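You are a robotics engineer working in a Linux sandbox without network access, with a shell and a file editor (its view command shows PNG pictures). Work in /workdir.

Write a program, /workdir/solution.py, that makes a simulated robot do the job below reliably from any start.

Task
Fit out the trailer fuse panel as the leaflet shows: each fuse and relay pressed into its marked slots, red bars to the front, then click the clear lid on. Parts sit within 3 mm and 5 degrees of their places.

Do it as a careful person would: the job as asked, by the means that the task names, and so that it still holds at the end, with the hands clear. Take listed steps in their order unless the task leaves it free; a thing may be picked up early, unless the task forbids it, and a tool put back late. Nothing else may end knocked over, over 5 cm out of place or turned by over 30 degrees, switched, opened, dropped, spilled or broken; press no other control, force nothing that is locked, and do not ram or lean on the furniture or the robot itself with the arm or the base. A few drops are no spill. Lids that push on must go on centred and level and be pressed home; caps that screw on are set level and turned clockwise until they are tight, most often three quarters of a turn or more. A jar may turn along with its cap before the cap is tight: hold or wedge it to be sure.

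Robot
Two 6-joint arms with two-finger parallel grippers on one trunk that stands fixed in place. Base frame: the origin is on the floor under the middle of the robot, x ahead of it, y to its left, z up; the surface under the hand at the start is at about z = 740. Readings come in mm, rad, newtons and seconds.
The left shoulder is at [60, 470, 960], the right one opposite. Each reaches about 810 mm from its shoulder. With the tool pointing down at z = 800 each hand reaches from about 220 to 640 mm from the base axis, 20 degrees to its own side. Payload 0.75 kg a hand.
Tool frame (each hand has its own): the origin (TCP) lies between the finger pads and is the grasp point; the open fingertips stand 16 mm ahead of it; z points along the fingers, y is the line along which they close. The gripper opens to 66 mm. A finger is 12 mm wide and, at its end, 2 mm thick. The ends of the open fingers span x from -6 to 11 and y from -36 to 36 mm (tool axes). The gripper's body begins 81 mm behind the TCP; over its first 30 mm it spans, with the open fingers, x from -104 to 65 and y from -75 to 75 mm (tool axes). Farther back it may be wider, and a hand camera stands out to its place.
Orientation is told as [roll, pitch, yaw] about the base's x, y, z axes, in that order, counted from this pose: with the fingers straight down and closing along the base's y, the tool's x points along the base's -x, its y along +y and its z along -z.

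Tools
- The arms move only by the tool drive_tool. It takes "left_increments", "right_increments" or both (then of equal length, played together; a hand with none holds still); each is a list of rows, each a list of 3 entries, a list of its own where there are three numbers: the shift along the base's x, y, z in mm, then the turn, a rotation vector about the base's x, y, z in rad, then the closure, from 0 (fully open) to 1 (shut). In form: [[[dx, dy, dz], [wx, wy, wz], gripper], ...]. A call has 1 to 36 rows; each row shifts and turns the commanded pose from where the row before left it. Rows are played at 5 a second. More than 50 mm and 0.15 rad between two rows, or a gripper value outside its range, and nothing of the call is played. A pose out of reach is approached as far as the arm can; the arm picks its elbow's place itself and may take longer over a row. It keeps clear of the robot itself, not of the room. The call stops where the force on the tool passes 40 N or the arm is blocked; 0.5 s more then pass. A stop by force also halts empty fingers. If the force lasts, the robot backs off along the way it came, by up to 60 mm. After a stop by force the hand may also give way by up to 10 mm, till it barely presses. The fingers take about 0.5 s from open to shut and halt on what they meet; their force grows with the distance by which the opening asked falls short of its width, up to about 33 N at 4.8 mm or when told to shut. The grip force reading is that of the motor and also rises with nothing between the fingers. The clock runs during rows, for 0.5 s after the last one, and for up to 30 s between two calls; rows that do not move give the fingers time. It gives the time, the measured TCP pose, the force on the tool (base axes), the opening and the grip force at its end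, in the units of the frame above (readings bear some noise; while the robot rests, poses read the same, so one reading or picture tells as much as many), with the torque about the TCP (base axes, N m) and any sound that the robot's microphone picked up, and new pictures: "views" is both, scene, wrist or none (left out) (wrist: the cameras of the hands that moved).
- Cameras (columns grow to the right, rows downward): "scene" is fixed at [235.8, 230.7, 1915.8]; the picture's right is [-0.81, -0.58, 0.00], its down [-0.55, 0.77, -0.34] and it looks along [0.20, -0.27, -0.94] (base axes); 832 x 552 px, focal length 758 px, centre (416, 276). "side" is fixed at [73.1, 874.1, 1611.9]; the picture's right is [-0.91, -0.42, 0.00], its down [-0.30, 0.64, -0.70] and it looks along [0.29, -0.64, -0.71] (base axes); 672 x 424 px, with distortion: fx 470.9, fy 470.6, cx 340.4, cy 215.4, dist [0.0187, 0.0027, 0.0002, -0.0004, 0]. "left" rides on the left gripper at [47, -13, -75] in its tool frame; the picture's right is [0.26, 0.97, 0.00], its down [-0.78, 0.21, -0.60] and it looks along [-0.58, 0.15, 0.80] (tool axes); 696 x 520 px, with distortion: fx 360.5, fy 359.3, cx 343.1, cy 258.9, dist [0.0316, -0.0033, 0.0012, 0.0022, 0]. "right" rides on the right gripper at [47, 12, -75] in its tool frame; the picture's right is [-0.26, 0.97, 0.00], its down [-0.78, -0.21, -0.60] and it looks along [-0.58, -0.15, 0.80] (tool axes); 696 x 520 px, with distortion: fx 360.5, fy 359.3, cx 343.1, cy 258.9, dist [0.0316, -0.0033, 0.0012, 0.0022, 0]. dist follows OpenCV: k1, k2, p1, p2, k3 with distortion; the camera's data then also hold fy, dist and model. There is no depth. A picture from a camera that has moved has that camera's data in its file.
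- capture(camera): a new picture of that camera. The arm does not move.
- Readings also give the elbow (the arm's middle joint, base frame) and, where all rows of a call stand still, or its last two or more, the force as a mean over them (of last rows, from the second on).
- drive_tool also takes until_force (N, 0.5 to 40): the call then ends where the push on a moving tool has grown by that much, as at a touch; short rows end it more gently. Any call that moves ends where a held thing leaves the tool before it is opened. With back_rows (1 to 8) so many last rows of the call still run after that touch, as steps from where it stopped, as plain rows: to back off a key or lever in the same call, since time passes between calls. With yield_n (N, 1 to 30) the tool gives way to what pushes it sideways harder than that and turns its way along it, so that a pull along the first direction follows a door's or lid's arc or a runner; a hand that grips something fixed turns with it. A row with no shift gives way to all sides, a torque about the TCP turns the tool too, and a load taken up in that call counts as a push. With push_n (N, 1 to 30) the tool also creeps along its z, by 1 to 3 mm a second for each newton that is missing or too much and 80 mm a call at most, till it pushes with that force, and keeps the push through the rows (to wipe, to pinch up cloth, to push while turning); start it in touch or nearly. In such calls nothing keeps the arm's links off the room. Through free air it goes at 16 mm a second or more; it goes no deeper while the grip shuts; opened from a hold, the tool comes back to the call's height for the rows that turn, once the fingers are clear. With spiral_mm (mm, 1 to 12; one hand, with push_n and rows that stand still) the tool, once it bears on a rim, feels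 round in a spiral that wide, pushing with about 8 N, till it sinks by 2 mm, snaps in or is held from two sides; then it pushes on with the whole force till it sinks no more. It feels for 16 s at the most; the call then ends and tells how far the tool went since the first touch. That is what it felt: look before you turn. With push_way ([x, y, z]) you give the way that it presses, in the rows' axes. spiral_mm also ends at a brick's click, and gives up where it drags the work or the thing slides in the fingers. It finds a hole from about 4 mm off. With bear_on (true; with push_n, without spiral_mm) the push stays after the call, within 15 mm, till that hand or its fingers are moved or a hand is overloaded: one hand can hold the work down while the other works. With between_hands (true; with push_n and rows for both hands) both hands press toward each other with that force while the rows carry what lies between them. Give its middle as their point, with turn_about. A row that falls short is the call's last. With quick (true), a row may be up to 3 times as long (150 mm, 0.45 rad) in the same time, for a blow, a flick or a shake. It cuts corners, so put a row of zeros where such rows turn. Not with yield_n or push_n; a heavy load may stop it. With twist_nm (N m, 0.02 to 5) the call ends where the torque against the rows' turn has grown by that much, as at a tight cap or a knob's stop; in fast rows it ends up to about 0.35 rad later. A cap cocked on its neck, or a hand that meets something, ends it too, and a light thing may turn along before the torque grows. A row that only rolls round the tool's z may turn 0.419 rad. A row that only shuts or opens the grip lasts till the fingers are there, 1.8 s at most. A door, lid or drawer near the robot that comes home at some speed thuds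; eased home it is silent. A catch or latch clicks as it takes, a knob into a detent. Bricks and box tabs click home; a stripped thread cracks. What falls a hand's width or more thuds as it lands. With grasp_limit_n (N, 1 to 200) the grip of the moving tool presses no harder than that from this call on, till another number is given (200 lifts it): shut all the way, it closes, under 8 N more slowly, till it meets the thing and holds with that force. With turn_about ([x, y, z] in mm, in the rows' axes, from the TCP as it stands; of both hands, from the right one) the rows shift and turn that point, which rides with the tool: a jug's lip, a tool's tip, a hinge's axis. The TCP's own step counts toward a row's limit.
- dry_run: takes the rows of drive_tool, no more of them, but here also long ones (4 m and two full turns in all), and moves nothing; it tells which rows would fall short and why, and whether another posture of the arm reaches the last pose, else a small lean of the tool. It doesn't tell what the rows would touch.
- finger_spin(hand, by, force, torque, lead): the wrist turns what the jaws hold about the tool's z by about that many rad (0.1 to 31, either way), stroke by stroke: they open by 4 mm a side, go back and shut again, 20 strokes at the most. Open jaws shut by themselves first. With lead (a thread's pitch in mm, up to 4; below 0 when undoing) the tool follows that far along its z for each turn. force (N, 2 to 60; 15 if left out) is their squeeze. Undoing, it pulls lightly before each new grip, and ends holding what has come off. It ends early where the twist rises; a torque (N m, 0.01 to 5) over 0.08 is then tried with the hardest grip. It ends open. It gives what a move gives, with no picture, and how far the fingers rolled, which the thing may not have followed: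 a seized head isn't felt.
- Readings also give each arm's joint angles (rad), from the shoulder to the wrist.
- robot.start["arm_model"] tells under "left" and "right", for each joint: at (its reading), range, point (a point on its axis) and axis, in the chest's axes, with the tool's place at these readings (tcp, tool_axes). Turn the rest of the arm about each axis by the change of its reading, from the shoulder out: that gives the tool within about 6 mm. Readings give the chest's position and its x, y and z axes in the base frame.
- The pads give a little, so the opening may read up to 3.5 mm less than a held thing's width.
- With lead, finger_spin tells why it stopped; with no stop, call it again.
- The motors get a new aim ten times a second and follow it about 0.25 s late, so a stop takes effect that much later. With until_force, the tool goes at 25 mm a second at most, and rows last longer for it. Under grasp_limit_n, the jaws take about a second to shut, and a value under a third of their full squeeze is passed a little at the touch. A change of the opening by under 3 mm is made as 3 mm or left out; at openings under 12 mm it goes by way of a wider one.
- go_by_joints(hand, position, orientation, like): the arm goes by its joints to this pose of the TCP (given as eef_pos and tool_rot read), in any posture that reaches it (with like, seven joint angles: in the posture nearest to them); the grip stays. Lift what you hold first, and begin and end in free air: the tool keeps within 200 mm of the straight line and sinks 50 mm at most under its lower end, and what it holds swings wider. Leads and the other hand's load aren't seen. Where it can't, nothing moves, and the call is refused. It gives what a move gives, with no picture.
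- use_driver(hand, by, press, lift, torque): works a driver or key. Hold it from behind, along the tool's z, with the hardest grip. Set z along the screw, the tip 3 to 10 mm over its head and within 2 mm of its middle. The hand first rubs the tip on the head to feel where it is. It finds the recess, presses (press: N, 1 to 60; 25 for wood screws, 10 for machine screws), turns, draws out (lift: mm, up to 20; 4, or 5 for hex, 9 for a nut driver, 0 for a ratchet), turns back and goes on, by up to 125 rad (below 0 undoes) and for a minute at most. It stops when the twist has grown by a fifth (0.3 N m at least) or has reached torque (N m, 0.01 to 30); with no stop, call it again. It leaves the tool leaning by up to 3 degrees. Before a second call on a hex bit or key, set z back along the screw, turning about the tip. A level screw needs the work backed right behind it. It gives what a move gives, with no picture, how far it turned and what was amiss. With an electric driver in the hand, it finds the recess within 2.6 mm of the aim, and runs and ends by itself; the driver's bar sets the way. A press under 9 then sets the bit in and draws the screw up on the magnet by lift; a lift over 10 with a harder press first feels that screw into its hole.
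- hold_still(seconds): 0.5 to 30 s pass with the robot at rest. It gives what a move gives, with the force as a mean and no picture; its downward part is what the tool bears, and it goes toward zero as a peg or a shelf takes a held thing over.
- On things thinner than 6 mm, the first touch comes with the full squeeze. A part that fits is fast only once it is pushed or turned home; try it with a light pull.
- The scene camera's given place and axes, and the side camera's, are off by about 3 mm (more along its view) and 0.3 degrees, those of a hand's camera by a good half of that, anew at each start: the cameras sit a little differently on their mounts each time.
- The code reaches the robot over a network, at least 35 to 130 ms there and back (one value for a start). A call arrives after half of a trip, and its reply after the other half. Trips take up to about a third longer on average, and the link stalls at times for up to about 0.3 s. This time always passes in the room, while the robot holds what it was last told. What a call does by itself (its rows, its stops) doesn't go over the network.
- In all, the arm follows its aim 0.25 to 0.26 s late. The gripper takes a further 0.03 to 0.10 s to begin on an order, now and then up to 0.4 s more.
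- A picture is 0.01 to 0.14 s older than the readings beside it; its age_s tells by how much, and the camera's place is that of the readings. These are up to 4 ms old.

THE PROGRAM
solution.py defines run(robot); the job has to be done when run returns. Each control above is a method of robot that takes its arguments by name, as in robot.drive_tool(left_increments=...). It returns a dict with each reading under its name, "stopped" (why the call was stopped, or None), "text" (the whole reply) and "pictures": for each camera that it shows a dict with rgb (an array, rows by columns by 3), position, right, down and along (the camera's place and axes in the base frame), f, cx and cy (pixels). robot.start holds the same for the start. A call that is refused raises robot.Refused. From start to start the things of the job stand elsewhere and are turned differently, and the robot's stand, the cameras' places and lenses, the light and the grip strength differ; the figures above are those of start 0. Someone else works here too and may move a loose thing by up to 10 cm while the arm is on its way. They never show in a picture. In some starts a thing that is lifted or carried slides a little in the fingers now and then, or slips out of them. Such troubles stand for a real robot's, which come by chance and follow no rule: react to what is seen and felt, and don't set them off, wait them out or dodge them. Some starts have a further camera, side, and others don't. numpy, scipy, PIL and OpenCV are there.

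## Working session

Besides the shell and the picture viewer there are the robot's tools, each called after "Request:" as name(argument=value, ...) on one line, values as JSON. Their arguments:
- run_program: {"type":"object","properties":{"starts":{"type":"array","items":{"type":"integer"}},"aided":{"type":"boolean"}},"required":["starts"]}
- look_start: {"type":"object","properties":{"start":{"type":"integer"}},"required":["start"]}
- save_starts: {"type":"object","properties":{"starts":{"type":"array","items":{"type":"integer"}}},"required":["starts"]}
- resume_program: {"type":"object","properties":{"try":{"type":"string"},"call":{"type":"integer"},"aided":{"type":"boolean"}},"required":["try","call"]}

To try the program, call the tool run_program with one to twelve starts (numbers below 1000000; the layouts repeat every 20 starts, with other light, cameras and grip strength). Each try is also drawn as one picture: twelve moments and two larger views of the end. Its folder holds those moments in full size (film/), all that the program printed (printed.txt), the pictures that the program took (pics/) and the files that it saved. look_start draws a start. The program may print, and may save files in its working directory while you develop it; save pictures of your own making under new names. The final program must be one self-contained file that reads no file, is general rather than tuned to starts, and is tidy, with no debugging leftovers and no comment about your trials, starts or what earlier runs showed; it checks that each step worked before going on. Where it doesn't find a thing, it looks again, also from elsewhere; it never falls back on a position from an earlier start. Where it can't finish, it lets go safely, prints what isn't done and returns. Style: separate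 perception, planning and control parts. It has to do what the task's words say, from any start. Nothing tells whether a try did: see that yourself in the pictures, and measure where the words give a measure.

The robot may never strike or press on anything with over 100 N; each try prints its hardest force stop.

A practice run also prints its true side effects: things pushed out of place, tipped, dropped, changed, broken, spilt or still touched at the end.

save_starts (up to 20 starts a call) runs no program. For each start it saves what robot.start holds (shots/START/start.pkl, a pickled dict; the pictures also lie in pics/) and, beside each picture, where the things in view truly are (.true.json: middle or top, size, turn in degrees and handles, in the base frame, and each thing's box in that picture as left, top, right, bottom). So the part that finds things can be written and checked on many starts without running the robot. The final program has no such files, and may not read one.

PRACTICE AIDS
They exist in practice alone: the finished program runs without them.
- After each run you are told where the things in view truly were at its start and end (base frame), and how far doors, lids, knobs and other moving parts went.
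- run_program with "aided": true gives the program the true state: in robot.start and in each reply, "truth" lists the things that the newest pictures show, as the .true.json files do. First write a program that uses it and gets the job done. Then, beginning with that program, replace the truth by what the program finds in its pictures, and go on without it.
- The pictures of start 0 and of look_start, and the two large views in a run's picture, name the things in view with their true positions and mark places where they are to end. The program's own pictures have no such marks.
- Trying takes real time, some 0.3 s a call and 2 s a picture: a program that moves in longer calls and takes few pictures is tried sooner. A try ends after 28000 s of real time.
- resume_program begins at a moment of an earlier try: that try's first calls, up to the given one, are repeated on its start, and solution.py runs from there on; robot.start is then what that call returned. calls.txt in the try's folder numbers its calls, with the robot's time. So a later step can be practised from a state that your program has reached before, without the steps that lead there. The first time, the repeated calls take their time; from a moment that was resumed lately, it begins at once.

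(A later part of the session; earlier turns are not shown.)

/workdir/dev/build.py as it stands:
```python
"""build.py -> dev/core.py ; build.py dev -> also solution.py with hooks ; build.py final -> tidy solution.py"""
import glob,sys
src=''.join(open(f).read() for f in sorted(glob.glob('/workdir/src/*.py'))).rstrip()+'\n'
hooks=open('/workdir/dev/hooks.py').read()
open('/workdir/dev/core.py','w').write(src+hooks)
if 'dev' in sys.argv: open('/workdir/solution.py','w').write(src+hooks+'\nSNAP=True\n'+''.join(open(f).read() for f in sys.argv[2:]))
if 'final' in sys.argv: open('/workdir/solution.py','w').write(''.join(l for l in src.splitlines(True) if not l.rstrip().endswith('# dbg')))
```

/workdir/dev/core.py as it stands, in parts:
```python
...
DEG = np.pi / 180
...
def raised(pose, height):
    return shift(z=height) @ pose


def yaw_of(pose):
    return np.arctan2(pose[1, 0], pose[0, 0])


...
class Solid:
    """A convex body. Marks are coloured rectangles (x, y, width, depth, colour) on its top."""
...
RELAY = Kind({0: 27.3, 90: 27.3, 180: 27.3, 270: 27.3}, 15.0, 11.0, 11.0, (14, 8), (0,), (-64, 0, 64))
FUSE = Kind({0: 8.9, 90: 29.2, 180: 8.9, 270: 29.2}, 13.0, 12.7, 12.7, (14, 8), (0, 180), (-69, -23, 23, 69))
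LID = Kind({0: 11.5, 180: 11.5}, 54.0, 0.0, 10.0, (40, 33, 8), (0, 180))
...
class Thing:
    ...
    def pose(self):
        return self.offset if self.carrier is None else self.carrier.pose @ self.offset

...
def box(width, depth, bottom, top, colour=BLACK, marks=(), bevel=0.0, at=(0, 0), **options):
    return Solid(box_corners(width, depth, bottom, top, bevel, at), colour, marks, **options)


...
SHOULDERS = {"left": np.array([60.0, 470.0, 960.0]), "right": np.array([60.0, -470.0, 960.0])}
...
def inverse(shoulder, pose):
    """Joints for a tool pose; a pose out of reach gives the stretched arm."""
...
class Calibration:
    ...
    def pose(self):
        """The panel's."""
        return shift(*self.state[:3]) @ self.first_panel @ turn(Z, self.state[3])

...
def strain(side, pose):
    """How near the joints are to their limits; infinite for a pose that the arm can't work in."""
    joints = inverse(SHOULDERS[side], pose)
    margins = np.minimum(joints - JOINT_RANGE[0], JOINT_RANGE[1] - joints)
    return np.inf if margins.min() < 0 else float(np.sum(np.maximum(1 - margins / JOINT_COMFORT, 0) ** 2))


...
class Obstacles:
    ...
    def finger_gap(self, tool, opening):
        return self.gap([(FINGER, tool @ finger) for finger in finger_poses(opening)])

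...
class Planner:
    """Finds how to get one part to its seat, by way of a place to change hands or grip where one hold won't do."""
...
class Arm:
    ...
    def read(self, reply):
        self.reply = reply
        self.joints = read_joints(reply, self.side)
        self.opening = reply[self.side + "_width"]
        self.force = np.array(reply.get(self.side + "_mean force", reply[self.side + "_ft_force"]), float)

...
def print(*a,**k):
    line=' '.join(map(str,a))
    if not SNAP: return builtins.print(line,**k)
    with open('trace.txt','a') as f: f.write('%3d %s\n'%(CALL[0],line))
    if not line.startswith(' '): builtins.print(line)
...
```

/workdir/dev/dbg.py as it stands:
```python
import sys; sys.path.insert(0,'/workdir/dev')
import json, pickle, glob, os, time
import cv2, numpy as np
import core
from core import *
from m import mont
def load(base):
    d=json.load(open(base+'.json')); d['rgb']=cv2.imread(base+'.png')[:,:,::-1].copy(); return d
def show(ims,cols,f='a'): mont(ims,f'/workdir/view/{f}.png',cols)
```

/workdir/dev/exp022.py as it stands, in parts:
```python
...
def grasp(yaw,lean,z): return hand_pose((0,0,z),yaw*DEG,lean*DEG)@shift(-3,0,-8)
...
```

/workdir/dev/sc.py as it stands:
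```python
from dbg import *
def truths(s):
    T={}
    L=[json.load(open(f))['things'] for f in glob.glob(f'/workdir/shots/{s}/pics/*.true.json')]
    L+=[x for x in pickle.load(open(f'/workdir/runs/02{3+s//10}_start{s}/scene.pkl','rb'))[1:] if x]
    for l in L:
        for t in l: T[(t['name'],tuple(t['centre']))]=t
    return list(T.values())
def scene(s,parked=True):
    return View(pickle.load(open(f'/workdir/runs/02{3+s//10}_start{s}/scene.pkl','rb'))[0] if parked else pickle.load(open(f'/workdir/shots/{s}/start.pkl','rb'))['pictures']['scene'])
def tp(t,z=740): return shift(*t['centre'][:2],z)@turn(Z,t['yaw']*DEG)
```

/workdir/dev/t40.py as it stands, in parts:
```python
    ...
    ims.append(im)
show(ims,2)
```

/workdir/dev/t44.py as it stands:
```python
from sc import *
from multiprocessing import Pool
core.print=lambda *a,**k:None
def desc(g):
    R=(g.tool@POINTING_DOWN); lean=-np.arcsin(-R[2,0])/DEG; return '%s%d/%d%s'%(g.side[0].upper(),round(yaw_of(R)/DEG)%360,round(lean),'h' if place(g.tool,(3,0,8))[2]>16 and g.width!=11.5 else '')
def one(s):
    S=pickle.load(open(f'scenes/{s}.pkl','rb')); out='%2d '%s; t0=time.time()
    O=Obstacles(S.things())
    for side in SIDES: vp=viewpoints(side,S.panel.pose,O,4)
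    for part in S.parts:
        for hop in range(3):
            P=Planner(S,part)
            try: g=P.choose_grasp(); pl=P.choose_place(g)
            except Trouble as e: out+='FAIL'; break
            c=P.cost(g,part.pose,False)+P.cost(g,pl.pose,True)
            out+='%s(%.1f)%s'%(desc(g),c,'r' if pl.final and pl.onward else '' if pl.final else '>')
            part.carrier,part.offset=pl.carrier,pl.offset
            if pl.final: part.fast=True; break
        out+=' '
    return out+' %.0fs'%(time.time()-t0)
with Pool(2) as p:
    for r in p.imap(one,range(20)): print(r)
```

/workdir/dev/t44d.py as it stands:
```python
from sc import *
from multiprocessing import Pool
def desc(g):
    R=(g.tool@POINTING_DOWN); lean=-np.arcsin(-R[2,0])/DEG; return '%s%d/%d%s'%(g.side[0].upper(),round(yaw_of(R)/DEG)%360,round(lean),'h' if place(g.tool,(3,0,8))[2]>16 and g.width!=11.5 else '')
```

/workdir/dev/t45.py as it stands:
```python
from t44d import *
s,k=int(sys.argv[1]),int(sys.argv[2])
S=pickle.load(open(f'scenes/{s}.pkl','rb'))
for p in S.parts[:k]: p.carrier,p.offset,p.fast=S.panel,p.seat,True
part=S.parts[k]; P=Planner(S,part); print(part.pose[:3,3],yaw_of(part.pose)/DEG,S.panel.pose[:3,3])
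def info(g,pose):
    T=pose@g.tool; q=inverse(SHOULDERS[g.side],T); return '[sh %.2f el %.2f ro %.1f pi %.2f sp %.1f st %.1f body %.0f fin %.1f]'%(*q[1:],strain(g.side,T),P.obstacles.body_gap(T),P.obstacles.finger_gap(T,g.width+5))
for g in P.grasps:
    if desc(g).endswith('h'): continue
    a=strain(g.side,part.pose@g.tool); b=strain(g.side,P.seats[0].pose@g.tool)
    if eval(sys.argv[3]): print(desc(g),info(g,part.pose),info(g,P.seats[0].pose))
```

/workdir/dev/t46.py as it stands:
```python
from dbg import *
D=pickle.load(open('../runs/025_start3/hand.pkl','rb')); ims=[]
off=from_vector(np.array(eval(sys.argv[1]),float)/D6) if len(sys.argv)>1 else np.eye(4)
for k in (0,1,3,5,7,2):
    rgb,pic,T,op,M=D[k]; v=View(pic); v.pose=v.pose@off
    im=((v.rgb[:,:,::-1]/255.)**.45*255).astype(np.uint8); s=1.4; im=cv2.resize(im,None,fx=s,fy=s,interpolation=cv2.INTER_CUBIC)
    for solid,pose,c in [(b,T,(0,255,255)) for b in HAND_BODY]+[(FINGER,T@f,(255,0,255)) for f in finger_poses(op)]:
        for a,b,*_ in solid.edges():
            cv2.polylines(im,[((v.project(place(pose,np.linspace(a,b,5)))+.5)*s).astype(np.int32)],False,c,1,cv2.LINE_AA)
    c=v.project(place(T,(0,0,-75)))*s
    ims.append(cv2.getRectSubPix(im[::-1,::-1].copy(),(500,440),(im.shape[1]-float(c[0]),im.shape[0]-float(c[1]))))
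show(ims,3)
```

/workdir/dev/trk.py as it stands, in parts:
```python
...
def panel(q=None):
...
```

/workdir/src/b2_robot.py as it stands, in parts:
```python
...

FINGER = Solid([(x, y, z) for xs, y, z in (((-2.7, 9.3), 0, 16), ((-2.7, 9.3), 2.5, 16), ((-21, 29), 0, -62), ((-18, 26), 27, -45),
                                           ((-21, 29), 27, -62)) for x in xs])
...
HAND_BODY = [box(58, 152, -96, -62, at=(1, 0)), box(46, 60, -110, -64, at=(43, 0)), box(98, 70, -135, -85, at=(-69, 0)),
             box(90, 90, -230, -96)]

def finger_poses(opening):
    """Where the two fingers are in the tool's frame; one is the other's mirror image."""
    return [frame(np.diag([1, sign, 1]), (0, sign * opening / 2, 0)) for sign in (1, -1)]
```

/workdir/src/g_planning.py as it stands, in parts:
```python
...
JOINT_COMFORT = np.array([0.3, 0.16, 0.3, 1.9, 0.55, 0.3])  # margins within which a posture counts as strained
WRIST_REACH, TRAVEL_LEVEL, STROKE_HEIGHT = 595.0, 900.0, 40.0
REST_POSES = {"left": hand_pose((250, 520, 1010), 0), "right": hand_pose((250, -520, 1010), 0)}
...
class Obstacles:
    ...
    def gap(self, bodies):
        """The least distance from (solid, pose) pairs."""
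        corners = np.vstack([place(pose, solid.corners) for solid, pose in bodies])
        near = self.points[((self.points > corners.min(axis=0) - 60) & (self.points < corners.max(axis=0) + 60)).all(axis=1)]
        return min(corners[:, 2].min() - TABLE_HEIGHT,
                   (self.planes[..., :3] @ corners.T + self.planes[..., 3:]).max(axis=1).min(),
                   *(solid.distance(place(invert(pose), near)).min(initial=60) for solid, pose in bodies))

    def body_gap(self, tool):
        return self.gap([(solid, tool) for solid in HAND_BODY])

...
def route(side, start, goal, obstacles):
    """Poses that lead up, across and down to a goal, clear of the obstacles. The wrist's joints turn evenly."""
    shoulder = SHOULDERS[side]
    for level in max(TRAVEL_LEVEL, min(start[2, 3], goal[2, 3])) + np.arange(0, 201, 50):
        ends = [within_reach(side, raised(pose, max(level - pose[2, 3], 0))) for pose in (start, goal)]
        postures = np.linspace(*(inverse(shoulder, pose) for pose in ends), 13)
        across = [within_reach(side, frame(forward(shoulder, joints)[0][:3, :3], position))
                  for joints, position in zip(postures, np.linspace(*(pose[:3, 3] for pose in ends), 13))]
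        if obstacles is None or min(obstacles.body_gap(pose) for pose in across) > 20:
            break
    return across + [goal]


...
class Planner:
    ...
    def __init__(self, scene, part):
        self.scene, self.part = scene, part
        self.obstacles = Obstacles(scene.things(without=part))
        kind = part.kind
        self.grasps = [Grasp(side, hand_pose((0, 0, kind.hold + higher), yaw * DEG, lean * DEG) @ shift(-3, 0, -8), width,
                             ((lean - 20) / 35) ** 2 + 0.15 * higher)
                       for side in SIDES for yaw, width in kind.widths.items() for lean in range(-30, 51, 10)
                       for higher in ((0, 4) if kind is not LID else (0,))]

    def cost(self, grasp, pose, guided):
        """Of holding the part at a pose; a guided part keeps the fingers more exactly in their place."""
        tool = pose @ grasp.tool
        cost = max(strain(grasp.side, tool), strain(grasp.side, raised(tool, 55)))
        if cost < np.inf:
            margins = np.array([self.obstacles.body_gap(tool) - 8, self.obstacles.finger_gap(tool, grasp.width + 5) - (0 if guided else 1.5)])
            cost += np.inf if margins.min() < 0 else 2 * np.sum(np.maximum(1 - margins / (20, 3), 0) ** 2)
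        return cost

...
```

View /workdir/view/a.png

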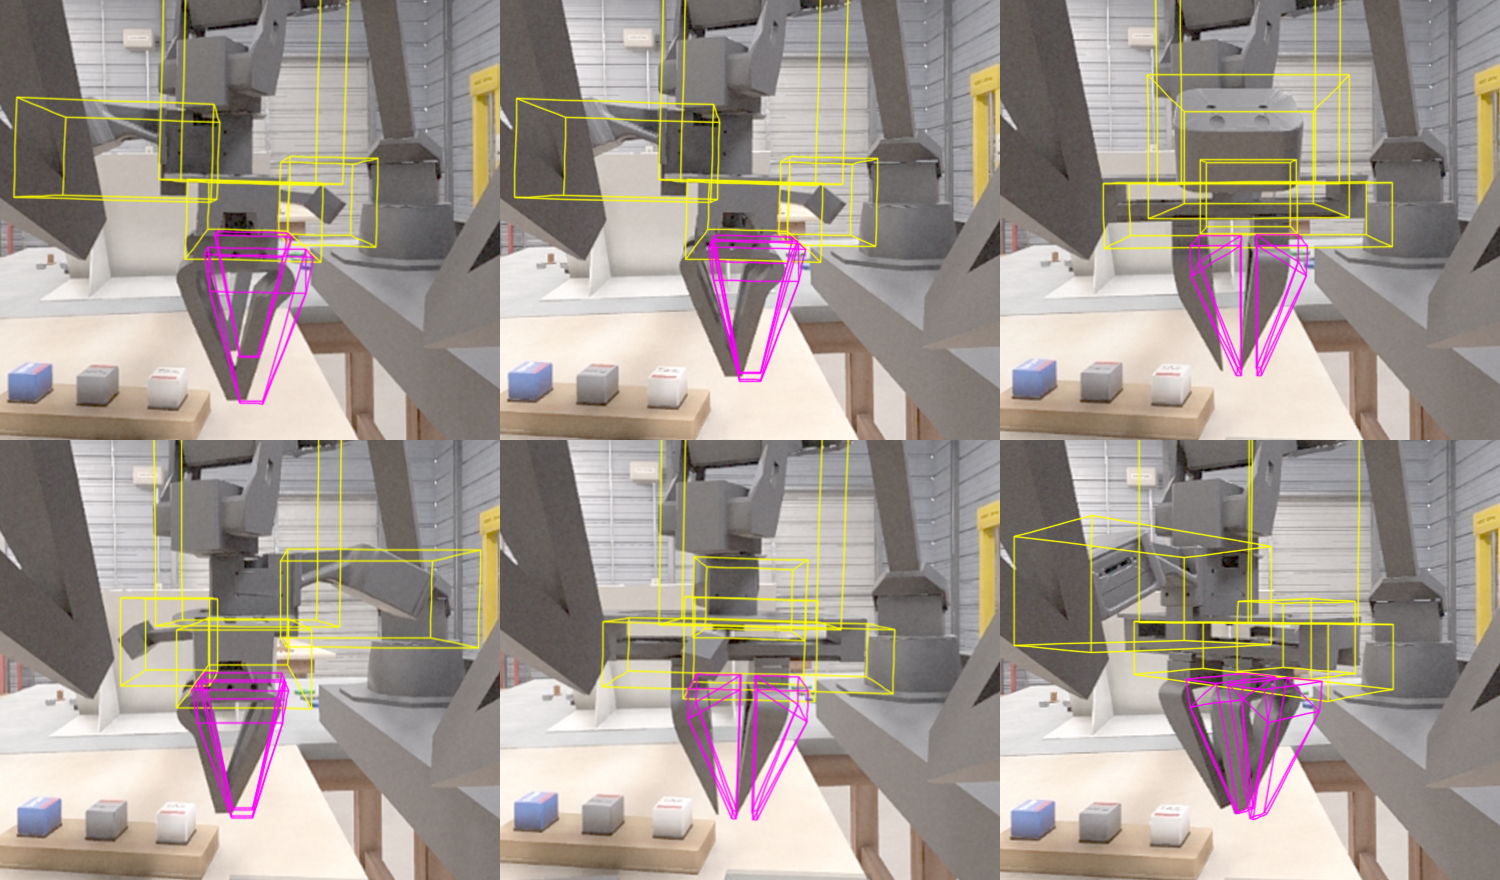

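```bash
cd /workdir/dev; python3 - <<'E'
s=open('t46.py').read()
s=s.replace("D=pickle","""HAND_BODY=[box(46,152,-96,-80),box(46,90,-80,-60),box(24,24,-94,-68,at=(50,12)),box(100,66,-140,-94,at=(-68,0)),box(70,76,-230,-96)]
D=pickle""").replace("s=1.4","s=2.2").replace("(500,440)","(700,520)").replace("(0,1,3,5,7,2)","(1,3,5,7)").replace("show(ims,3)","show(ims,2)").replace("(0,0,-75)","(0,0,-60)")
open('t46.py','w').write(s)
E
python3 t46.py "(0,0,0,0.5,1.85,0)"
```

```text
(no output)
```

View /workdir/view/a.png

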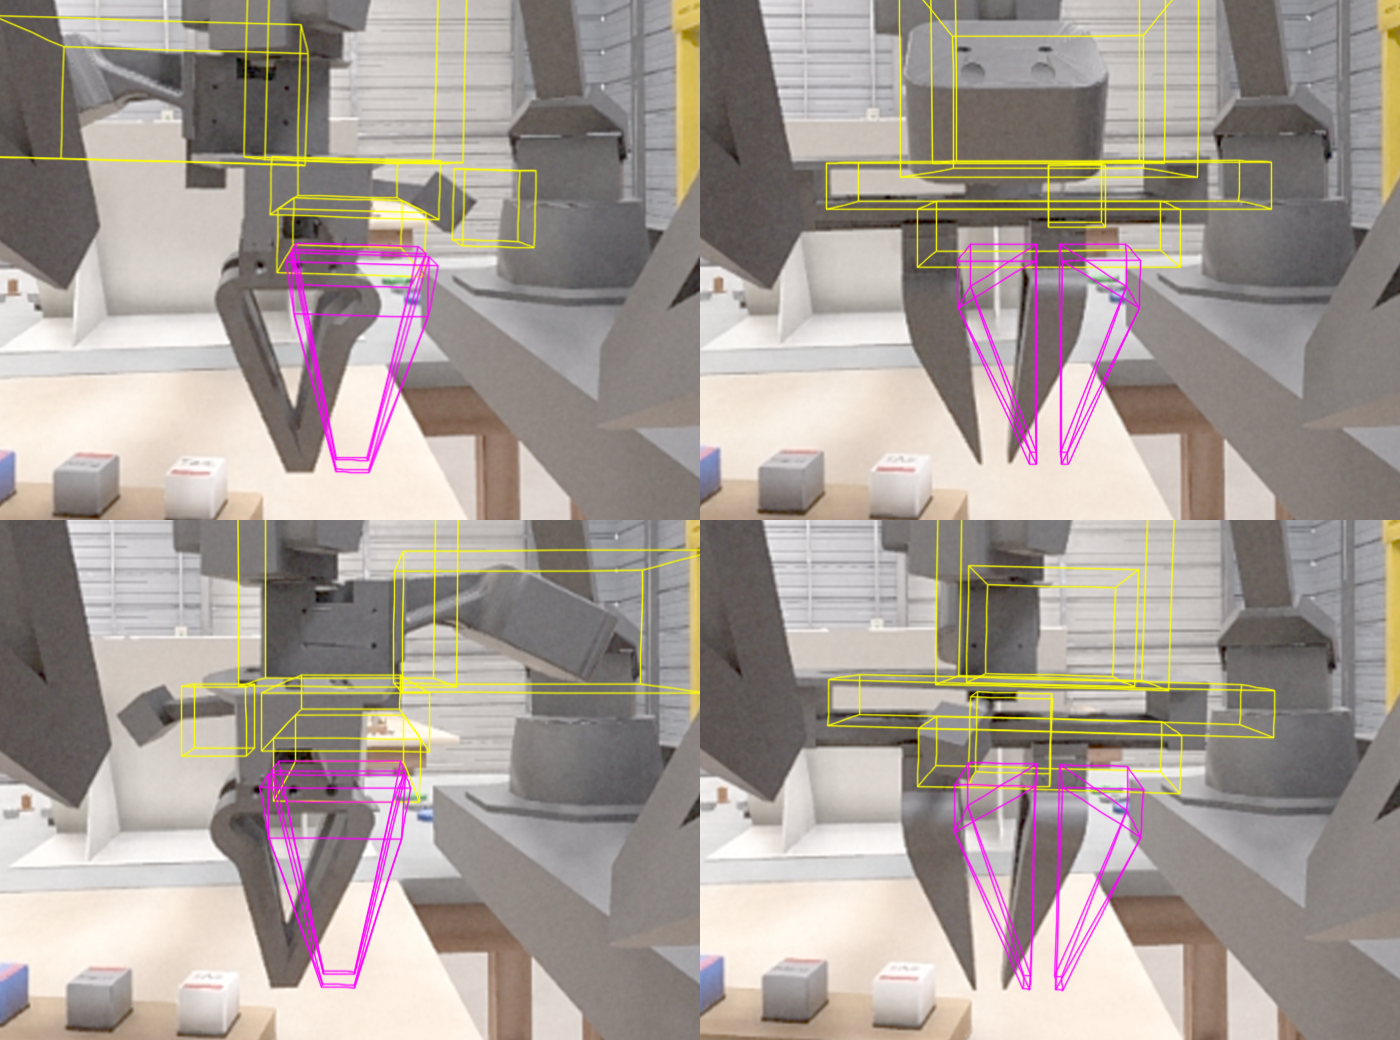

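```bash
cd /workdir/dev; python3 t46.py "(0,0,0,0.5,-2.0,0)"
```

```text
(no output)
```

View /workdir/view/a.png

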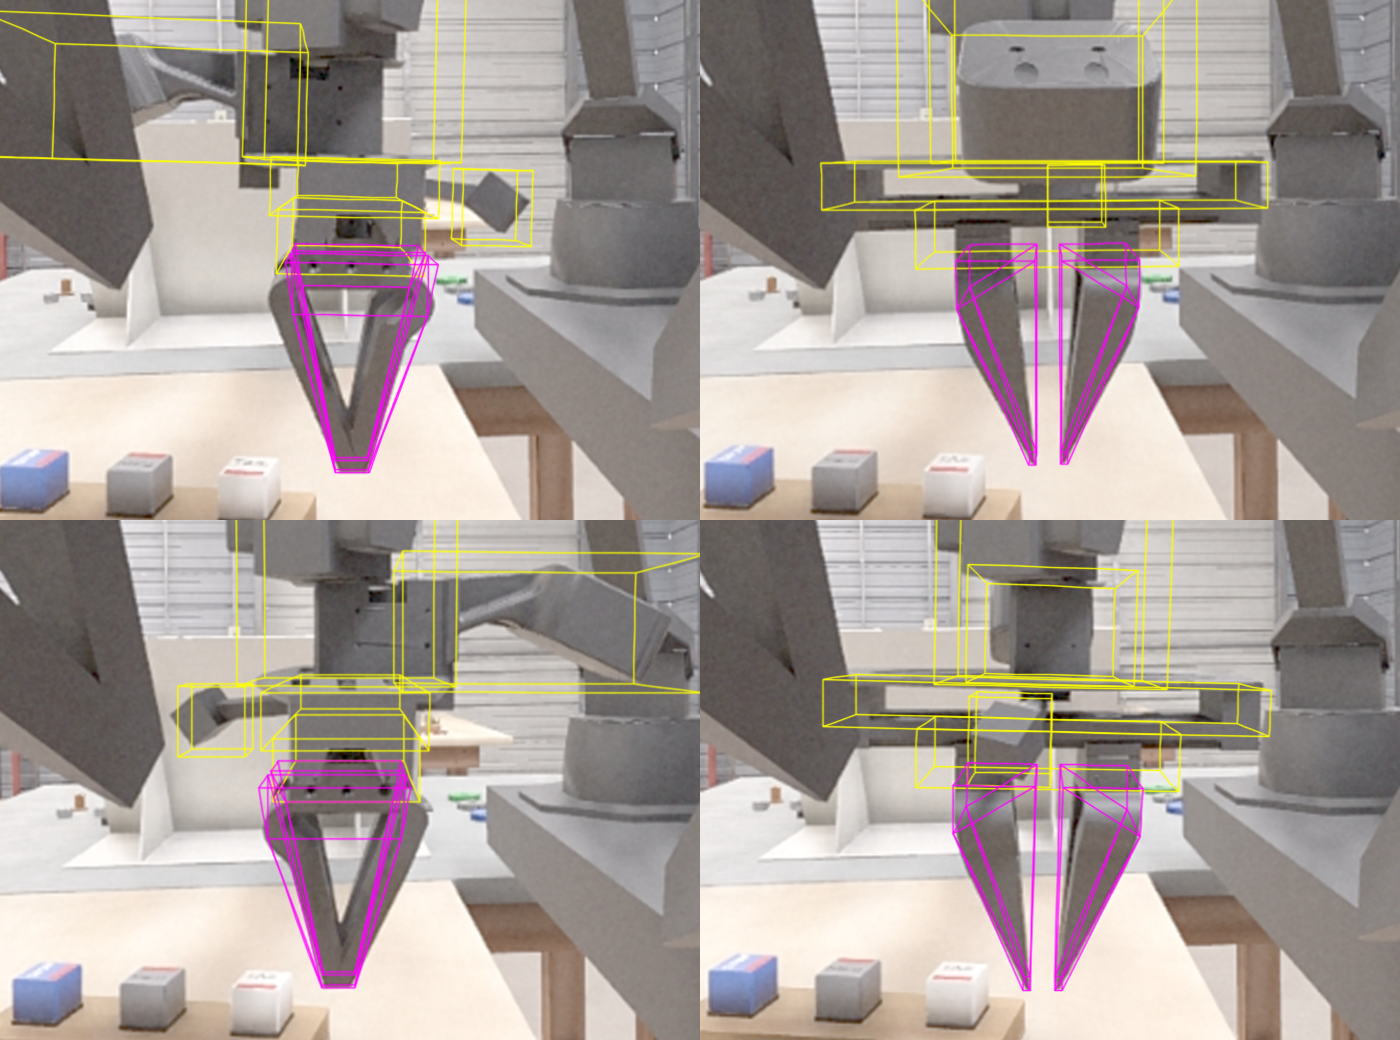

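```bash
cd /workdir; python3 - <<'E'
s=open('src/b2_robot.py').read()
i=s.index('FINGER = '); j=s.index('def finger_poses')
s=s[:i]+'''FINGER = Solid([(x, y, z) for xs, ys, z in (((-2.7, 9.3), (0, 2.5), 16), ((-26, 27), (0, 27), -46), ((-22, 22), (0, 27), -72))
                for x in xs for y in ys])
# The camera on its stalk, the rail that the fingers run on, the bracket opposite the camera, and the wrist.
HAND_BODIES = {side: [Solid([(x, sign * y, z) for x, z in ((22, -80), (54, -71), (65, -82), (54, -94), (22, -94)) for y in (0, 24)]),
                      box(46, 152, -96, -72), box(96, 58, -140, -94, at=(-66, 0)), box(70, 76, -230, -96)]
               for side, sign in (("left", -1), ("right", 1))}


'''+s[j:]
open('src/b2_robot.py','w').write(s)
s=open('src/g_planning.py').read()
s=s.replace("def body_gap(self, tool):\n        return self.gap([(solid, tool) for solid in HAND_BODY])","def body_gap(self, side, tool):\n        return self.gap([(solid, tool) for solid in HAND_BODIES[side]])")
s=s.replace("obstacles.body_gap(pose)","obstacles.body_gap(side, pose)").replace("self.obstacles.body_gap(tool)","self.obstacles.body_gap(grasp.side, tool)")
s=s.replace("for lean in range(-30, 51, 10)","for lean in LEANS")
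s=s.replace("WRIST_REACH, ","LEANS = (-40, -30, -20, -10, 0, 10, 20, 30, 35, 40, 45, 50, 55, 60)\nWRIST_REACH, ")
open('src/g_planning.py','w').write(s)
E
sed -i 's/P.obstacles.body_gap(T)/P.obstacles.body_gap(g.side,T)/' dev/t45.py
python3 dev/build.py; cd dev; OMP_NUM_THREADS=1 python3 t44.py 2>&1 | tail -30
```

```text
 0 R90/30(0.1) R90/40(1.7) FAIL FAIL FAIL L0/45h(0.7) L90/20(0.4)>L0/35(0.2) R180/40(0.3)  6s
 1 R90/20(0.0) R180/20(0.0) R90/20(0.1) R180/20(0.3) L0/40h(0.6) R180/10(0.0) L0/20(0.5) R180/10(0.0)  1s
 2 R0/20(0.0) R0/10(0.0) R180/20(0.0) L0/40h(0.9) L0/30h(0.2) L0/20(0.8) L0/10(0.1) R180/10(0.0)  1s
 3 R90/10(0.0) R180/20(0.0) R180/30(0.0) L0/40h(0.9) L0/20(0.9) L0/10(0.4) L0/10(0.1) R180/10(0.0)  1s
 4 R180/20(0.0) R180/30(0.5) R180/40(1.6) L90/30(0.6) L0/10(0.1) L0/10(0.2) L0/10(0.1) L0/20(0.1)  1s
 5 R0/10(0.0) R0/20(0.0) R270/10(0.0) R180/10(0.1) R180/20(0.3) R180/10(0.0) R180/10(0.0) R0/20(0.0)  1s
 6 R90/20(0.0) R180/30(0.1) R90/50h(1.6) L0/50h(1.2) L0/40h(0.1) L0/30(0.7) L0/20(0.3) R180/20(0.0)  1s
 7 R90/20(0.0) R180/20(0.0) R90/30(0.0) L0/20(0.9) L0/10(0.1) L0/10(0.1) L0/10(0.1) R180/10(0.0)  1s
 8 R0/20(0.0) R270/20(0.0) R180/20(0.0) R180/30(0.8) R180/30h(0.3) L0/30(0.6) L0/20(0.3) R180/10(0.0)  1s
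 9 R90/20(0.0) R180/30(0.0) R180/40(1.7) L0/20(0.7) L0/10(0.1) L0/0(0.0) L180/10(0.0) L0/20(0.1)  1s
10 R90/20(0.0) R180/20(0.0) R90/20(0.0) R180/40h(0.7) L0/45h(1.3) L0/30(0.7) L0/20(0.3) R180/10(0.0)  1s
11 R90/20(0.1) R0/20(0.0) R270/10(0.1) R180/20(0.4) L0/30(0.7) R180/10(0.1) L0/10(0.0) L0/30(0.1)  1s
12 R90/20(0.0) R180/20(0.0) R90/35(0.2) L0/40h(0.3) L0/30(0.6) L0/20(0.8) L0/10(0.1) R180/20(0.1)  1s
13 R0/10(0.1) R0/20(0.0) R270/20(0.0) R180/30(0.7) L90/40h(0.4)>R180/10(0.0) R180/10(0.3) L0/35h(0.2) R180/0(0.0)  3s
14 R90/10(0.0) R180/20(0.0) R90/20(0.0) R180/30(0.6) R180/40h(1.8) R180/20(0.3) R180/35h(0.1) R180/20(0.0)  1s
15 R90/10(0.1) R180/20(0.2) R180/30(0.1) L0/40h(1.3) L0/20(0.8) L0/10(0.3) L0/10(0.2) L0/20(0.1)  1s
16 R90/20(0.0) R180/20(0.0) R0/10(0.1)>R180/30(0.1) L0/10(0.3) L0/10(0.1) L180/10(0.1) L180/10(0.0) R180/20(0.0)  2s
17 R90/20(0.0) R180/20(0.0) R90/30(0.1) FAIL FAIL L0/50h(1.8) L0/30h(0.6) R180/20(0.1)  6s
18 R180/20(0.2) R180/30(0.3) R90/45(1.3) FAIL L0/40h(0.5) L0/35h(0.4) L0/20(0.4) R180/20(0.1)  3s
19 R180/20(0.1) R180/30(0.2) R180/45h(2.1) L0/50h(1.7) L0/40h(0.4) R180/35h(0.3) L0/10(0.3) R180/20(0.1)  4s
```

```bash
cd /workdir/dev; cat > t47.py <<'E'
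from t44d import *
s,k=int(sys.argv[1]),int(sys.argv[2])
S=pickle.load(open(f'scenes/{s}.pkl','rb'))
for p in S.parts[:k]: p.carrier,p.offset,p.fast=S.panel,p.seat,True
part=S.parts[k]; P=Planner(S,part); print(part.pose[:3,3],yaw_of(part.pose)/DEG,S.panel.pose[:3,3])
def info(g,pose):
    T=pose@g.tool; q=inverse(SHOULDERS[g.side],T); return '[sh %.2f el %.2f ro %.1f pi %.2f sp %.1f st %.1f/%.1f body %.0f fin %.1f]'%(*q[1:],strain(g.side,T),strain(g.side,raised(T,55)),P.obstacles.body_gap(g.side,T),P.obstacles.finger_gap(T,g.width+5))
poses={'here':part.pose}; poses.update({o.name:S.panel.pose@o.seat for o in S.parts if o.kind is part.kind or o.kind.hold==part.kind.hold})
for n in sys.argv[3:]:
  side,n=n.split(':'); pose=[v for k,v in poses.items() if n in k][0]; print(n,pose[:3,3])
  for g in P.grasps:
    if desc(g).endswith('h') or g.side[0]!=side: continue
    if inverse(SHOULDERS[g.side],pose@g.tool)[1]<1.22 and '-' not in desc(g): print(desc(g),info(g,pose))
E
python3 t47.py 18 3 r:20 r:30; python3 t47.py 17 3 l:20 l:30 r:20
```

```text
[401.1 191.3 760. ] -83.99999999999999 [504.9 -37.9 770. ]
20 [483.9  19.1 770. ]
R90/30 [sh 1.11 el 0.71 ro -0.5 pi 1.07 sp 1.2 st 0.7/0.3 body 32 fin 2.9]
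R90/35 [sh 1.08 el 0.81 ro -0.6 pi 0.99 sp 1.3 st 0.3/0.0 body 25 fin 2.8]
R90/40 [sh 1.06 el 0.89 ro -0.8 pi 0.94 sp 1.4 st 0.2/0.0 body 22 fin 2.8]
R90/45 [sh 1.05 el 0.95 ro -0.9 pi 0.91 sp 1.5 st 0.2/0.0 body 21 fin 2.9]
R90/50 [sh 1.06 el 0.99 ro -1.0 pi 0.90 sp 1.7 st 0.2/0.0 body 12 fin 3.0]
R90/55 [sh 1.06 el 1.02 ro -1.2 pi 0.91 sp 1.8 st 0.2/0.0 body 3 fin 3.3]
R90/60 [sh 1.08 el 1.05 ro -1.3 pi 0.93 sp 1.9 st 0.4/0.0 body -7 fin 3.5]
R180/20 [sh 1.18 el 0.53 ro 0.3 pi 1.20 sp -0.9 st inf/inf body 38 fin 3.3]
R180/30 [sh 1.05 el 0.84 ro 0.5 pi 0.94 sp -1.1 st 0.1/0.0 body 31 fin 2.9]
R180/35 [sh 1.01 el 0.94 ro 0.6 pi 0.85 sp -1.2 st 0.0/0.0 body 31 fin 2.8]
R180/40 [sh 1.00 el 1.02 ro 0.8 pi 0.79 sp -1.3 st 0.0/0.0 body 26 fin 2.8]
R180/45 [sh 0.99 el 1.09 ro 0.9 pi 0.75 sp -1.5 st 0.0/0.0 body 21 fin 2.5]
R180/50 [sh 0.99 el 1.14 ro 1.1 pi 0.74 sp -1.7 st 0.0/0.0 body 17 fin 0.3]
R180/55 [sh 0.99 el 1.18 ro 1.3 pi 0.75 sp -1.8 st 0.0/0.0 body 12 fin -2.0]
R180/60 [sh 1.01 el 1.21 ro 1.4 pi 0.78 sp -2.0 st 0.1/0.1 body 4 fin -3.0]
30 [483.9 -18.9 770. ]
R90/10 [sh 1.16 el 0.53 ro -0.1 pi 1.34 sp 0.9 st inf/inf body 60 fin 4.0]
R90/20 [sh 1.02 el 0.84 ro -0.3 pi 1.08 sp 1.0 st 0.0/0.0 body 46 fin 3.3]
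R90/30 [sh 0.96 el 1.02 ro -0.5 pi 0.91 sp 1.2 st 0.0/0.0 body 30 fin 2.9]
R90/35 [sh 0.94 el 1.09 ro -0.7 pi 0.86 sp 1.4 st 0.0/0.0 body 24 fin 2.8]
R90/40 [sh 0.93 el 1.15 ro -0.8 pi 0.82 sp 1.5 st 0.0/0.0 body 20 fin 2.8]
R90/45 [sh 0.93 el 1.20 ro -1.0 pi 0.81 sp 1.7 st 0.0/0.0 body 19 fin 2.9]
R90/50 [sh 0.94 el 1.24 ro -1.1 pi 0.81 sp 1.8 st 0.0/0.0 body 12 fin 3.0]
R90/55 [sh 0.95 el 1.26 ro -1.3 pi 0.84 sp 1.9 st 0.0/0.0 body 3 fin 3.3]
R90/60 [sh 0.97 el 1.28 ro -1.4 pi 0.88 sp 2.1 st 0.1/0.1 body -7 fin 3.5]
R180/10 [sh 1.15 el 0.56 ro 0.1 pi 1.31 sp -0.8 st 1.6/inf body 49 fin 4.0]
R180/20 [sh 1.01 el 0.87 ro 0.3 pi 1.04 sp -1.0 st 0.0/0.0 body 39 fin 3.3]
R180/30 [sh 0.94 el 1.06 ro 0.5 pi 0.86 sp -1.2 st 0.0/0.0 body 31 fin 2.9]
R180/35 [sh 0.92 el 1.14 ro 0.7 pi 0.80 sp -1.3 st 0.0/0.0 body 30 fin 2.8]
R180/40 [sh 0.91 el 1.20 ro 0.8 pi 0.76 sp -1.5 st 0.0/0.0 body 26 fin 2.8]
R180/45 [sh 0.91 el 1.25 ro 1.0 pi 0.74 sp -1.6 st 0.0/0.0 body 23 fin 2.9]
R180/50 [sh 0.91 el 1.29 ro 1.2 pi 0.75 sp -1.8 st 0.0/0.0 body 17 fin 3.0]
R180/55 [sh 0.93 el 1.32 ro 1.3 pi 0.78 sp -2.0 st 0.1/0.0 body 12 fin -1.9]
R180/60 [sh 0.95 el 1.34 ro 1.5 pi 0.82 sp -2.1 st 0.1/0.1 body 7 fin -2.9]
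[492.5 142.9 760. ] -54.999999999999986 [499.9 -88.5 770. ]
20 [478.9 -31.5 770. ]
L0/30 [sh 1.07 el 0.79 ro -0.5 pi 0.95 sp 1.0 st 0.3/0.0 body 44 fin 2.9]
L0/35 [sh 1.04 el 0.90 ro -0.6 pi 0.86 sp 1.1 st 0.1/0.0 body 37 fin 2.8]
L0/40 [sh 1.01 el 0.99 ro -0.7 pi 0.79 sp 1.3 st 0.0/0.0 body 30 fin 2.8]
L0/45 [sh 1.00 el 1.05 ro -0.9 pi 0.75 sp 1.5 st 0.0/0.0 body 21 fin 2.9]
L0/50 [sh 1.00 el 1.11 ro -1.1 pi 0.73 sp 1.6 st 0.0/0.0 body 18 fin 3.0]
L0/55 [sh 1.01 el 1.15 ro -1.3 pi 0.73 sp 1.8 st 0.1/0.0 body 18 fin 3.3]
L0/60 [sh 1.02 el 1.18 ro -1.4 pi 0.76 sp 2.0 st 0.1/0.1 body 12 fin 3.5]
L90/30 [sh 1.17 el 0.60 ro 0.5 pi 1.13 sp -1.2 st inf/1.2 body 30 fin 2.9]
L90/35 [sh 1.13 el 0.72 ro 0.6 pi 1.04 sp -1.3 st 0.8/0.3 body 21 fin 2.8]
L90/40 [sh 1.10 el 0.80 ro 0.7 pi 0.99 sp -1.4 st 0.5/0.0 body 13 fin 2.8]
L90/45 [sh 1.09 el 0.87 ro 0.9 pi 0.95 sp -1.5 st 0.4/0.0 body 12 fin 2.9]
L90/50 [sh 1.09 el 0.91 ro 1.0 pi 0.94 sp -1.6 st 0.4/0.0 body 9 fin 3.0]
L90/55 [sh 1.10 el 0.95 ro 1.1 pi 0.94 sp -1.8 st 0.5/0.0 body 3 fin 3.3]
L90/60 [sh 1.12 el 0.97 ro 1.3 pi 0.96 sp -1.9 st 0.7/0.0 body -7 fin 3.5]
30 [478.9 -69.5 770. ]
L0/35 [sh 1.20 el 0.57 ro -0.5 pi 0.98 sp 1.0 st inf/1.5 body 40 fin 2.8]
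L0/40 [sh 1.14 el 0.72 ro -0.7 pi 0.86 sp 1.1 st 1.0/0.3 body 35 fin 2.8]
L0/45 [sh 1.11 el 0.82 ro -0.8 pi 0.79 sp 1.3 st 0.6/0.0 body 29 fin 2.9]
L0/50 [sh 1.10 el 0.90 ro -1.0 pi 0.74 sp 1.5 st 0.5/0.0 body 27 fin 0.8]
L0/55 [sh 1.10 el 0.96 ro -1.2 pi 0.73 sp 1.6 st 0.5/0.0 body 28 fin 0.2]
L0/60 [sh 1.10 el 1.00 ro -1.4 pi 0.74 sp 1.8 st 0.6/0.0 body 25 fin -0.2]
20 [478.9 -31.5 770. ]
R90/10 [sh 1.06 el 0.73 ro -0.1 pi 1.24 sp 0.9 st 0.3/0.2 body 57 fin 4.0]
R90/20 [sh 0.96 el 0.96 ro -0.3 pi 1.02 sp 1.0 st 0.0/0.0 body 46 fin 3.3]
R90/30 [sh 0.91 el 1.13 ro -0.6 pi 0.87 sp 1.3 st 0.0/0.0 body 30 fin 2.9]
R90/35 [sh 0.89 el 1.19 ro -0.7 pi 0.82 sp 1.4 st 0.0/0.0 body 30 fin 2.8]
R90/40 [sh 0.89 el 1.24 ro -0.9 pi 0.79 sp 1.5 st 0.0/0.0 body 29 fin 2.8]
R90/45 [sh 0.89 el 1.29 ro -1.0 pi 0.78 sp 1.7 st 0.0/0.0 body 22 fin 2.9]
R90/50 [sh 0.90 el 1.32 ro -1.2 pi 0.79 sp 1.9 st 0.0/0.0 body 12 fin 3.0]
R90/55 [sh 0.91 el 1.35 ro -1.3 pi 0.82 sp 2.0 st 0.0/0.0 body 3 fin 3.3]
R90/60 [sh 0.94 el 1.37 ro -1.4 pi 0.87 sp 2.1 st 0.1/0.1 body -7 fin 3.5]
R180/10 [sh 1.06 el 0.74 ro 0.1 pi 1.23 sp -0.8 st 0.2/0.2 body 50 fin 4.0]
R180/20 [sh 0.95 el 0.98 ro 0.3 pi 0.99 sp -1.0 st 0.0/0.0 body 38 fin 3.3]
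R180/30 [sh 0.89 el 1.15 ro 0.6 pi 0.83 sp -1.2 st 0.0/0.0 body 31 fin 2.9]
R180/35 [sh 0.88 el 1.22 ro 0.7 pi 0.78 sp -1.4 st 0.0/0.0 body 31 fin 2.8]
R180/40 [sh 0.87 el 1.28 ro 0.9 pi 0.74 sp -1.5 st 0.0/0.0 body 26 fin 2.8]
R180/45 [sh 0.87 el 1.32 ro 1.0 pi 0.73 sp -1.7 st 0.0/0.0 body 21 fin 2.5]
R180/50 [sh 0.88 el 1.36 ro 1.2 pi 0.75 sp -1.9 st 0.0/0.0 body 17 fin 0.3]
R180/55 [sh 0.90 el 1.39 ro 1.4 pi 0.78 sp -2.0 st 0.1/0.0 body 12 fin -2.0]
R180/60 [sh 0.92 el 1.41 ro 1.5 pi 0.83 sp -2.1 st 0.1/0.1 body 4 fin -3.0]
```

```bash
cd /workdir/dev; cat >> sc.py <<'E'
def lscene(s):
    S=pickle.load(open(f'/workdir/dev/scenes/{s}.pkl','rb'))
    for p,k in zip(S.parts,[RELAY]*3+[FUSE]*4+[LID]): p.kind=k
    S.blocks=dict(zip((RELAY,FUSE),S.blocks.values())); return S
E
sed -i "s/pickle.load(open(f'scenes\/{s}.pkl','rb'))/lscene(s)/" t44.py t45.py t47.py; OMP_NUM_THREADS=1 python3 t44.py 2>&1 | tail -30; python3 t47.py 0 2 r:TURN l:TURN
```

```text
 0 R90/30(0.1) R90/40(1.7) FAIL L0/45h(0.8)>R180/40h(0.2) FAIL L0/45h(0.7) FAIL R180/40(0.3)  3s
 1 R90/20(0.0) R180/20(0.0) R90/20(0.1) R180/20(0.3) L0/40h(0.6) R180/10(0.0) L0/20(0.5) R180/10(0.0)  1s
 2 R0/20(0.0) R0/10(0.0) R180/20(0.0) L0/40h(0.9) L0/30h(0.2) L0/20(0.8) L0/10(0.1) R180/10(0.0)  1s
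 3 R90/10(0.0) R180/20(0.0) R180/30(0.0) L0/40h(0.9) L0/20(0.9) L0/10(0.4) L0/10(0.1) R180/10(0.0)  1s
 4 R180/20(0.0) R180/30(0.5) R180/40(1.6) L90/30(0.6) L0/10(0.1) L0/10(0.2) L0/10(0.1) L0/20(0.1)  1s
 5 R0/10(0.0) R0/20(0.0) R270/10(0.0) R180/10(0.1) R180/20(0.3) R180/10(0.0) R180/10(0.0) R0/20(0.0)  1s
 6 R90/20(0.0) R180/30(0.1) R90/50h(1.6) L0/50h(1.2) L0/40h(0.1) L0/30(0.7) L0/20(0.3) R180/20(0.0)  1s
 7 R90/20(0.0) R180/20(0.0) R90/30(0.0) L0/20(0.9) L0/10(0.1) L0/10(0.1) L0/10(0.1) R180/10(0.0)  1s
 8 R0/20(0.0) R270/20(0.0) R180/20(0.0) R180/30(0.8) R180/30h(0.3) L0/30(0.6) L0/20(0.3) R180/10(0.0)  1s
 9 R90/20(0.0) R180/30(0.0) R180/40(1.7) L0/20(0.7) L0/10(0.1) L0/0(0.0) L180/10(0.0) L0/20(0.1)  1s
10 R90/20(0.0) R180/20(0.0) R90/20(0.0) R180/40h(0.7) L0/45h(1.3) L0/30(0.7) L0/20(0.3) R180/10(0.0)  1s
11 R90/20(0.1) R0/20(0.0) R270/10(0.1) R180/20(0.4) L0/30(0.7) R180/10(0.1) L0/10(0.0) L0/30(0.1)  1s
12 R90/20(0.0) R180/20(0.0) R90/35(0.2) L0/40h(0.3) L0/30(0.6) L0/20(0.8) L0/10(0.1) R180/20(0.1)  1s
13 R0/10(0.1) R0/20(0.0) R270/20(0.0) R180/30(0.7) L0/40h(0.9)>R0/10(0.0) R180/10(0.3) L0/35h(0.2) R180/0(0.0)  1s
14 R90/10(0.0) R180/20(0.0) R90/20(0.0) R180/30(0.6) R180/40h(1.8) R180/20(0.3) R180/35h(0.1) R180/20(0.0)  1s
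15 R90/10(0.1) R180/20(0.2) R180/30(0.1) L0/40h(1.3) L0/20(0.8) L0/10(0.3) L0/10(0.2) L0/20(0.1)  1s
16 R90/20(0.0) R180/20(0.0) R0/10(0.1)>R180/30(0.1) L0/10(0.3) L0/10(0.1) L180/10(0.1) L180/10(0.0) R180/20(0.0)  2s
17 R90/20(0.0) R180/20(0.0) R90/30(0.1) L0/30h(0.8)>R180/20(0.3) L0/30h(0.5)>R180/20(0.3) L0/50h(1.8) L0/30h(0.6) R180/20(0.1)  2s
18 R180/20(0.2) R180/30(0.3) R90/45(1.3) L0/20(0.5)>R180/30(0.7) L0/40h(0.5) L0/35h(0.4) L0/20(0.4) R180/20(0.1)  2s
19 R180/20(0.1) R180/30(0.2) R180/45h(2.1) L0/50h(1.7) L0/40h(0.4) R180/35h(0.3) L0/10(0.3) R180/20(0.1)  3s
[ 513.2 -196.3  760. ] -7.000000000000002 [551.5 -30.7 770. ]
TURN [575.5  21.3 770. ]
TURN [575.5  21.3 770. ]
L90/40 [sh 1.18 el 0.64 ro 0.7 pi 0.94 sp -1.2 st inf/0.8 body 32 fin 4.8]
L90/45 [sh 1.14 el 0.75 ro 0.8 pi 0.86 sp -1.3 st 1.0/0.2 body 24 fin 4.9]
L90/50 [sh 1.13 el 0.83 ro 1.0 pi 0.81 sp -1.5 st 0.7/0.1 body 13 fin 5.0]
L90/55 [sh 1.13 el 0.89 ro 1.1 pi 0.80 sp -1.6 st 0.7/0.0 body 9 fin 5.3]
L90/60 [sh 1.13 el 0.93 ro 1.3 pi 0.80 sp -1.8 st 0.8/0.1 body 7 fin 5.5]
```

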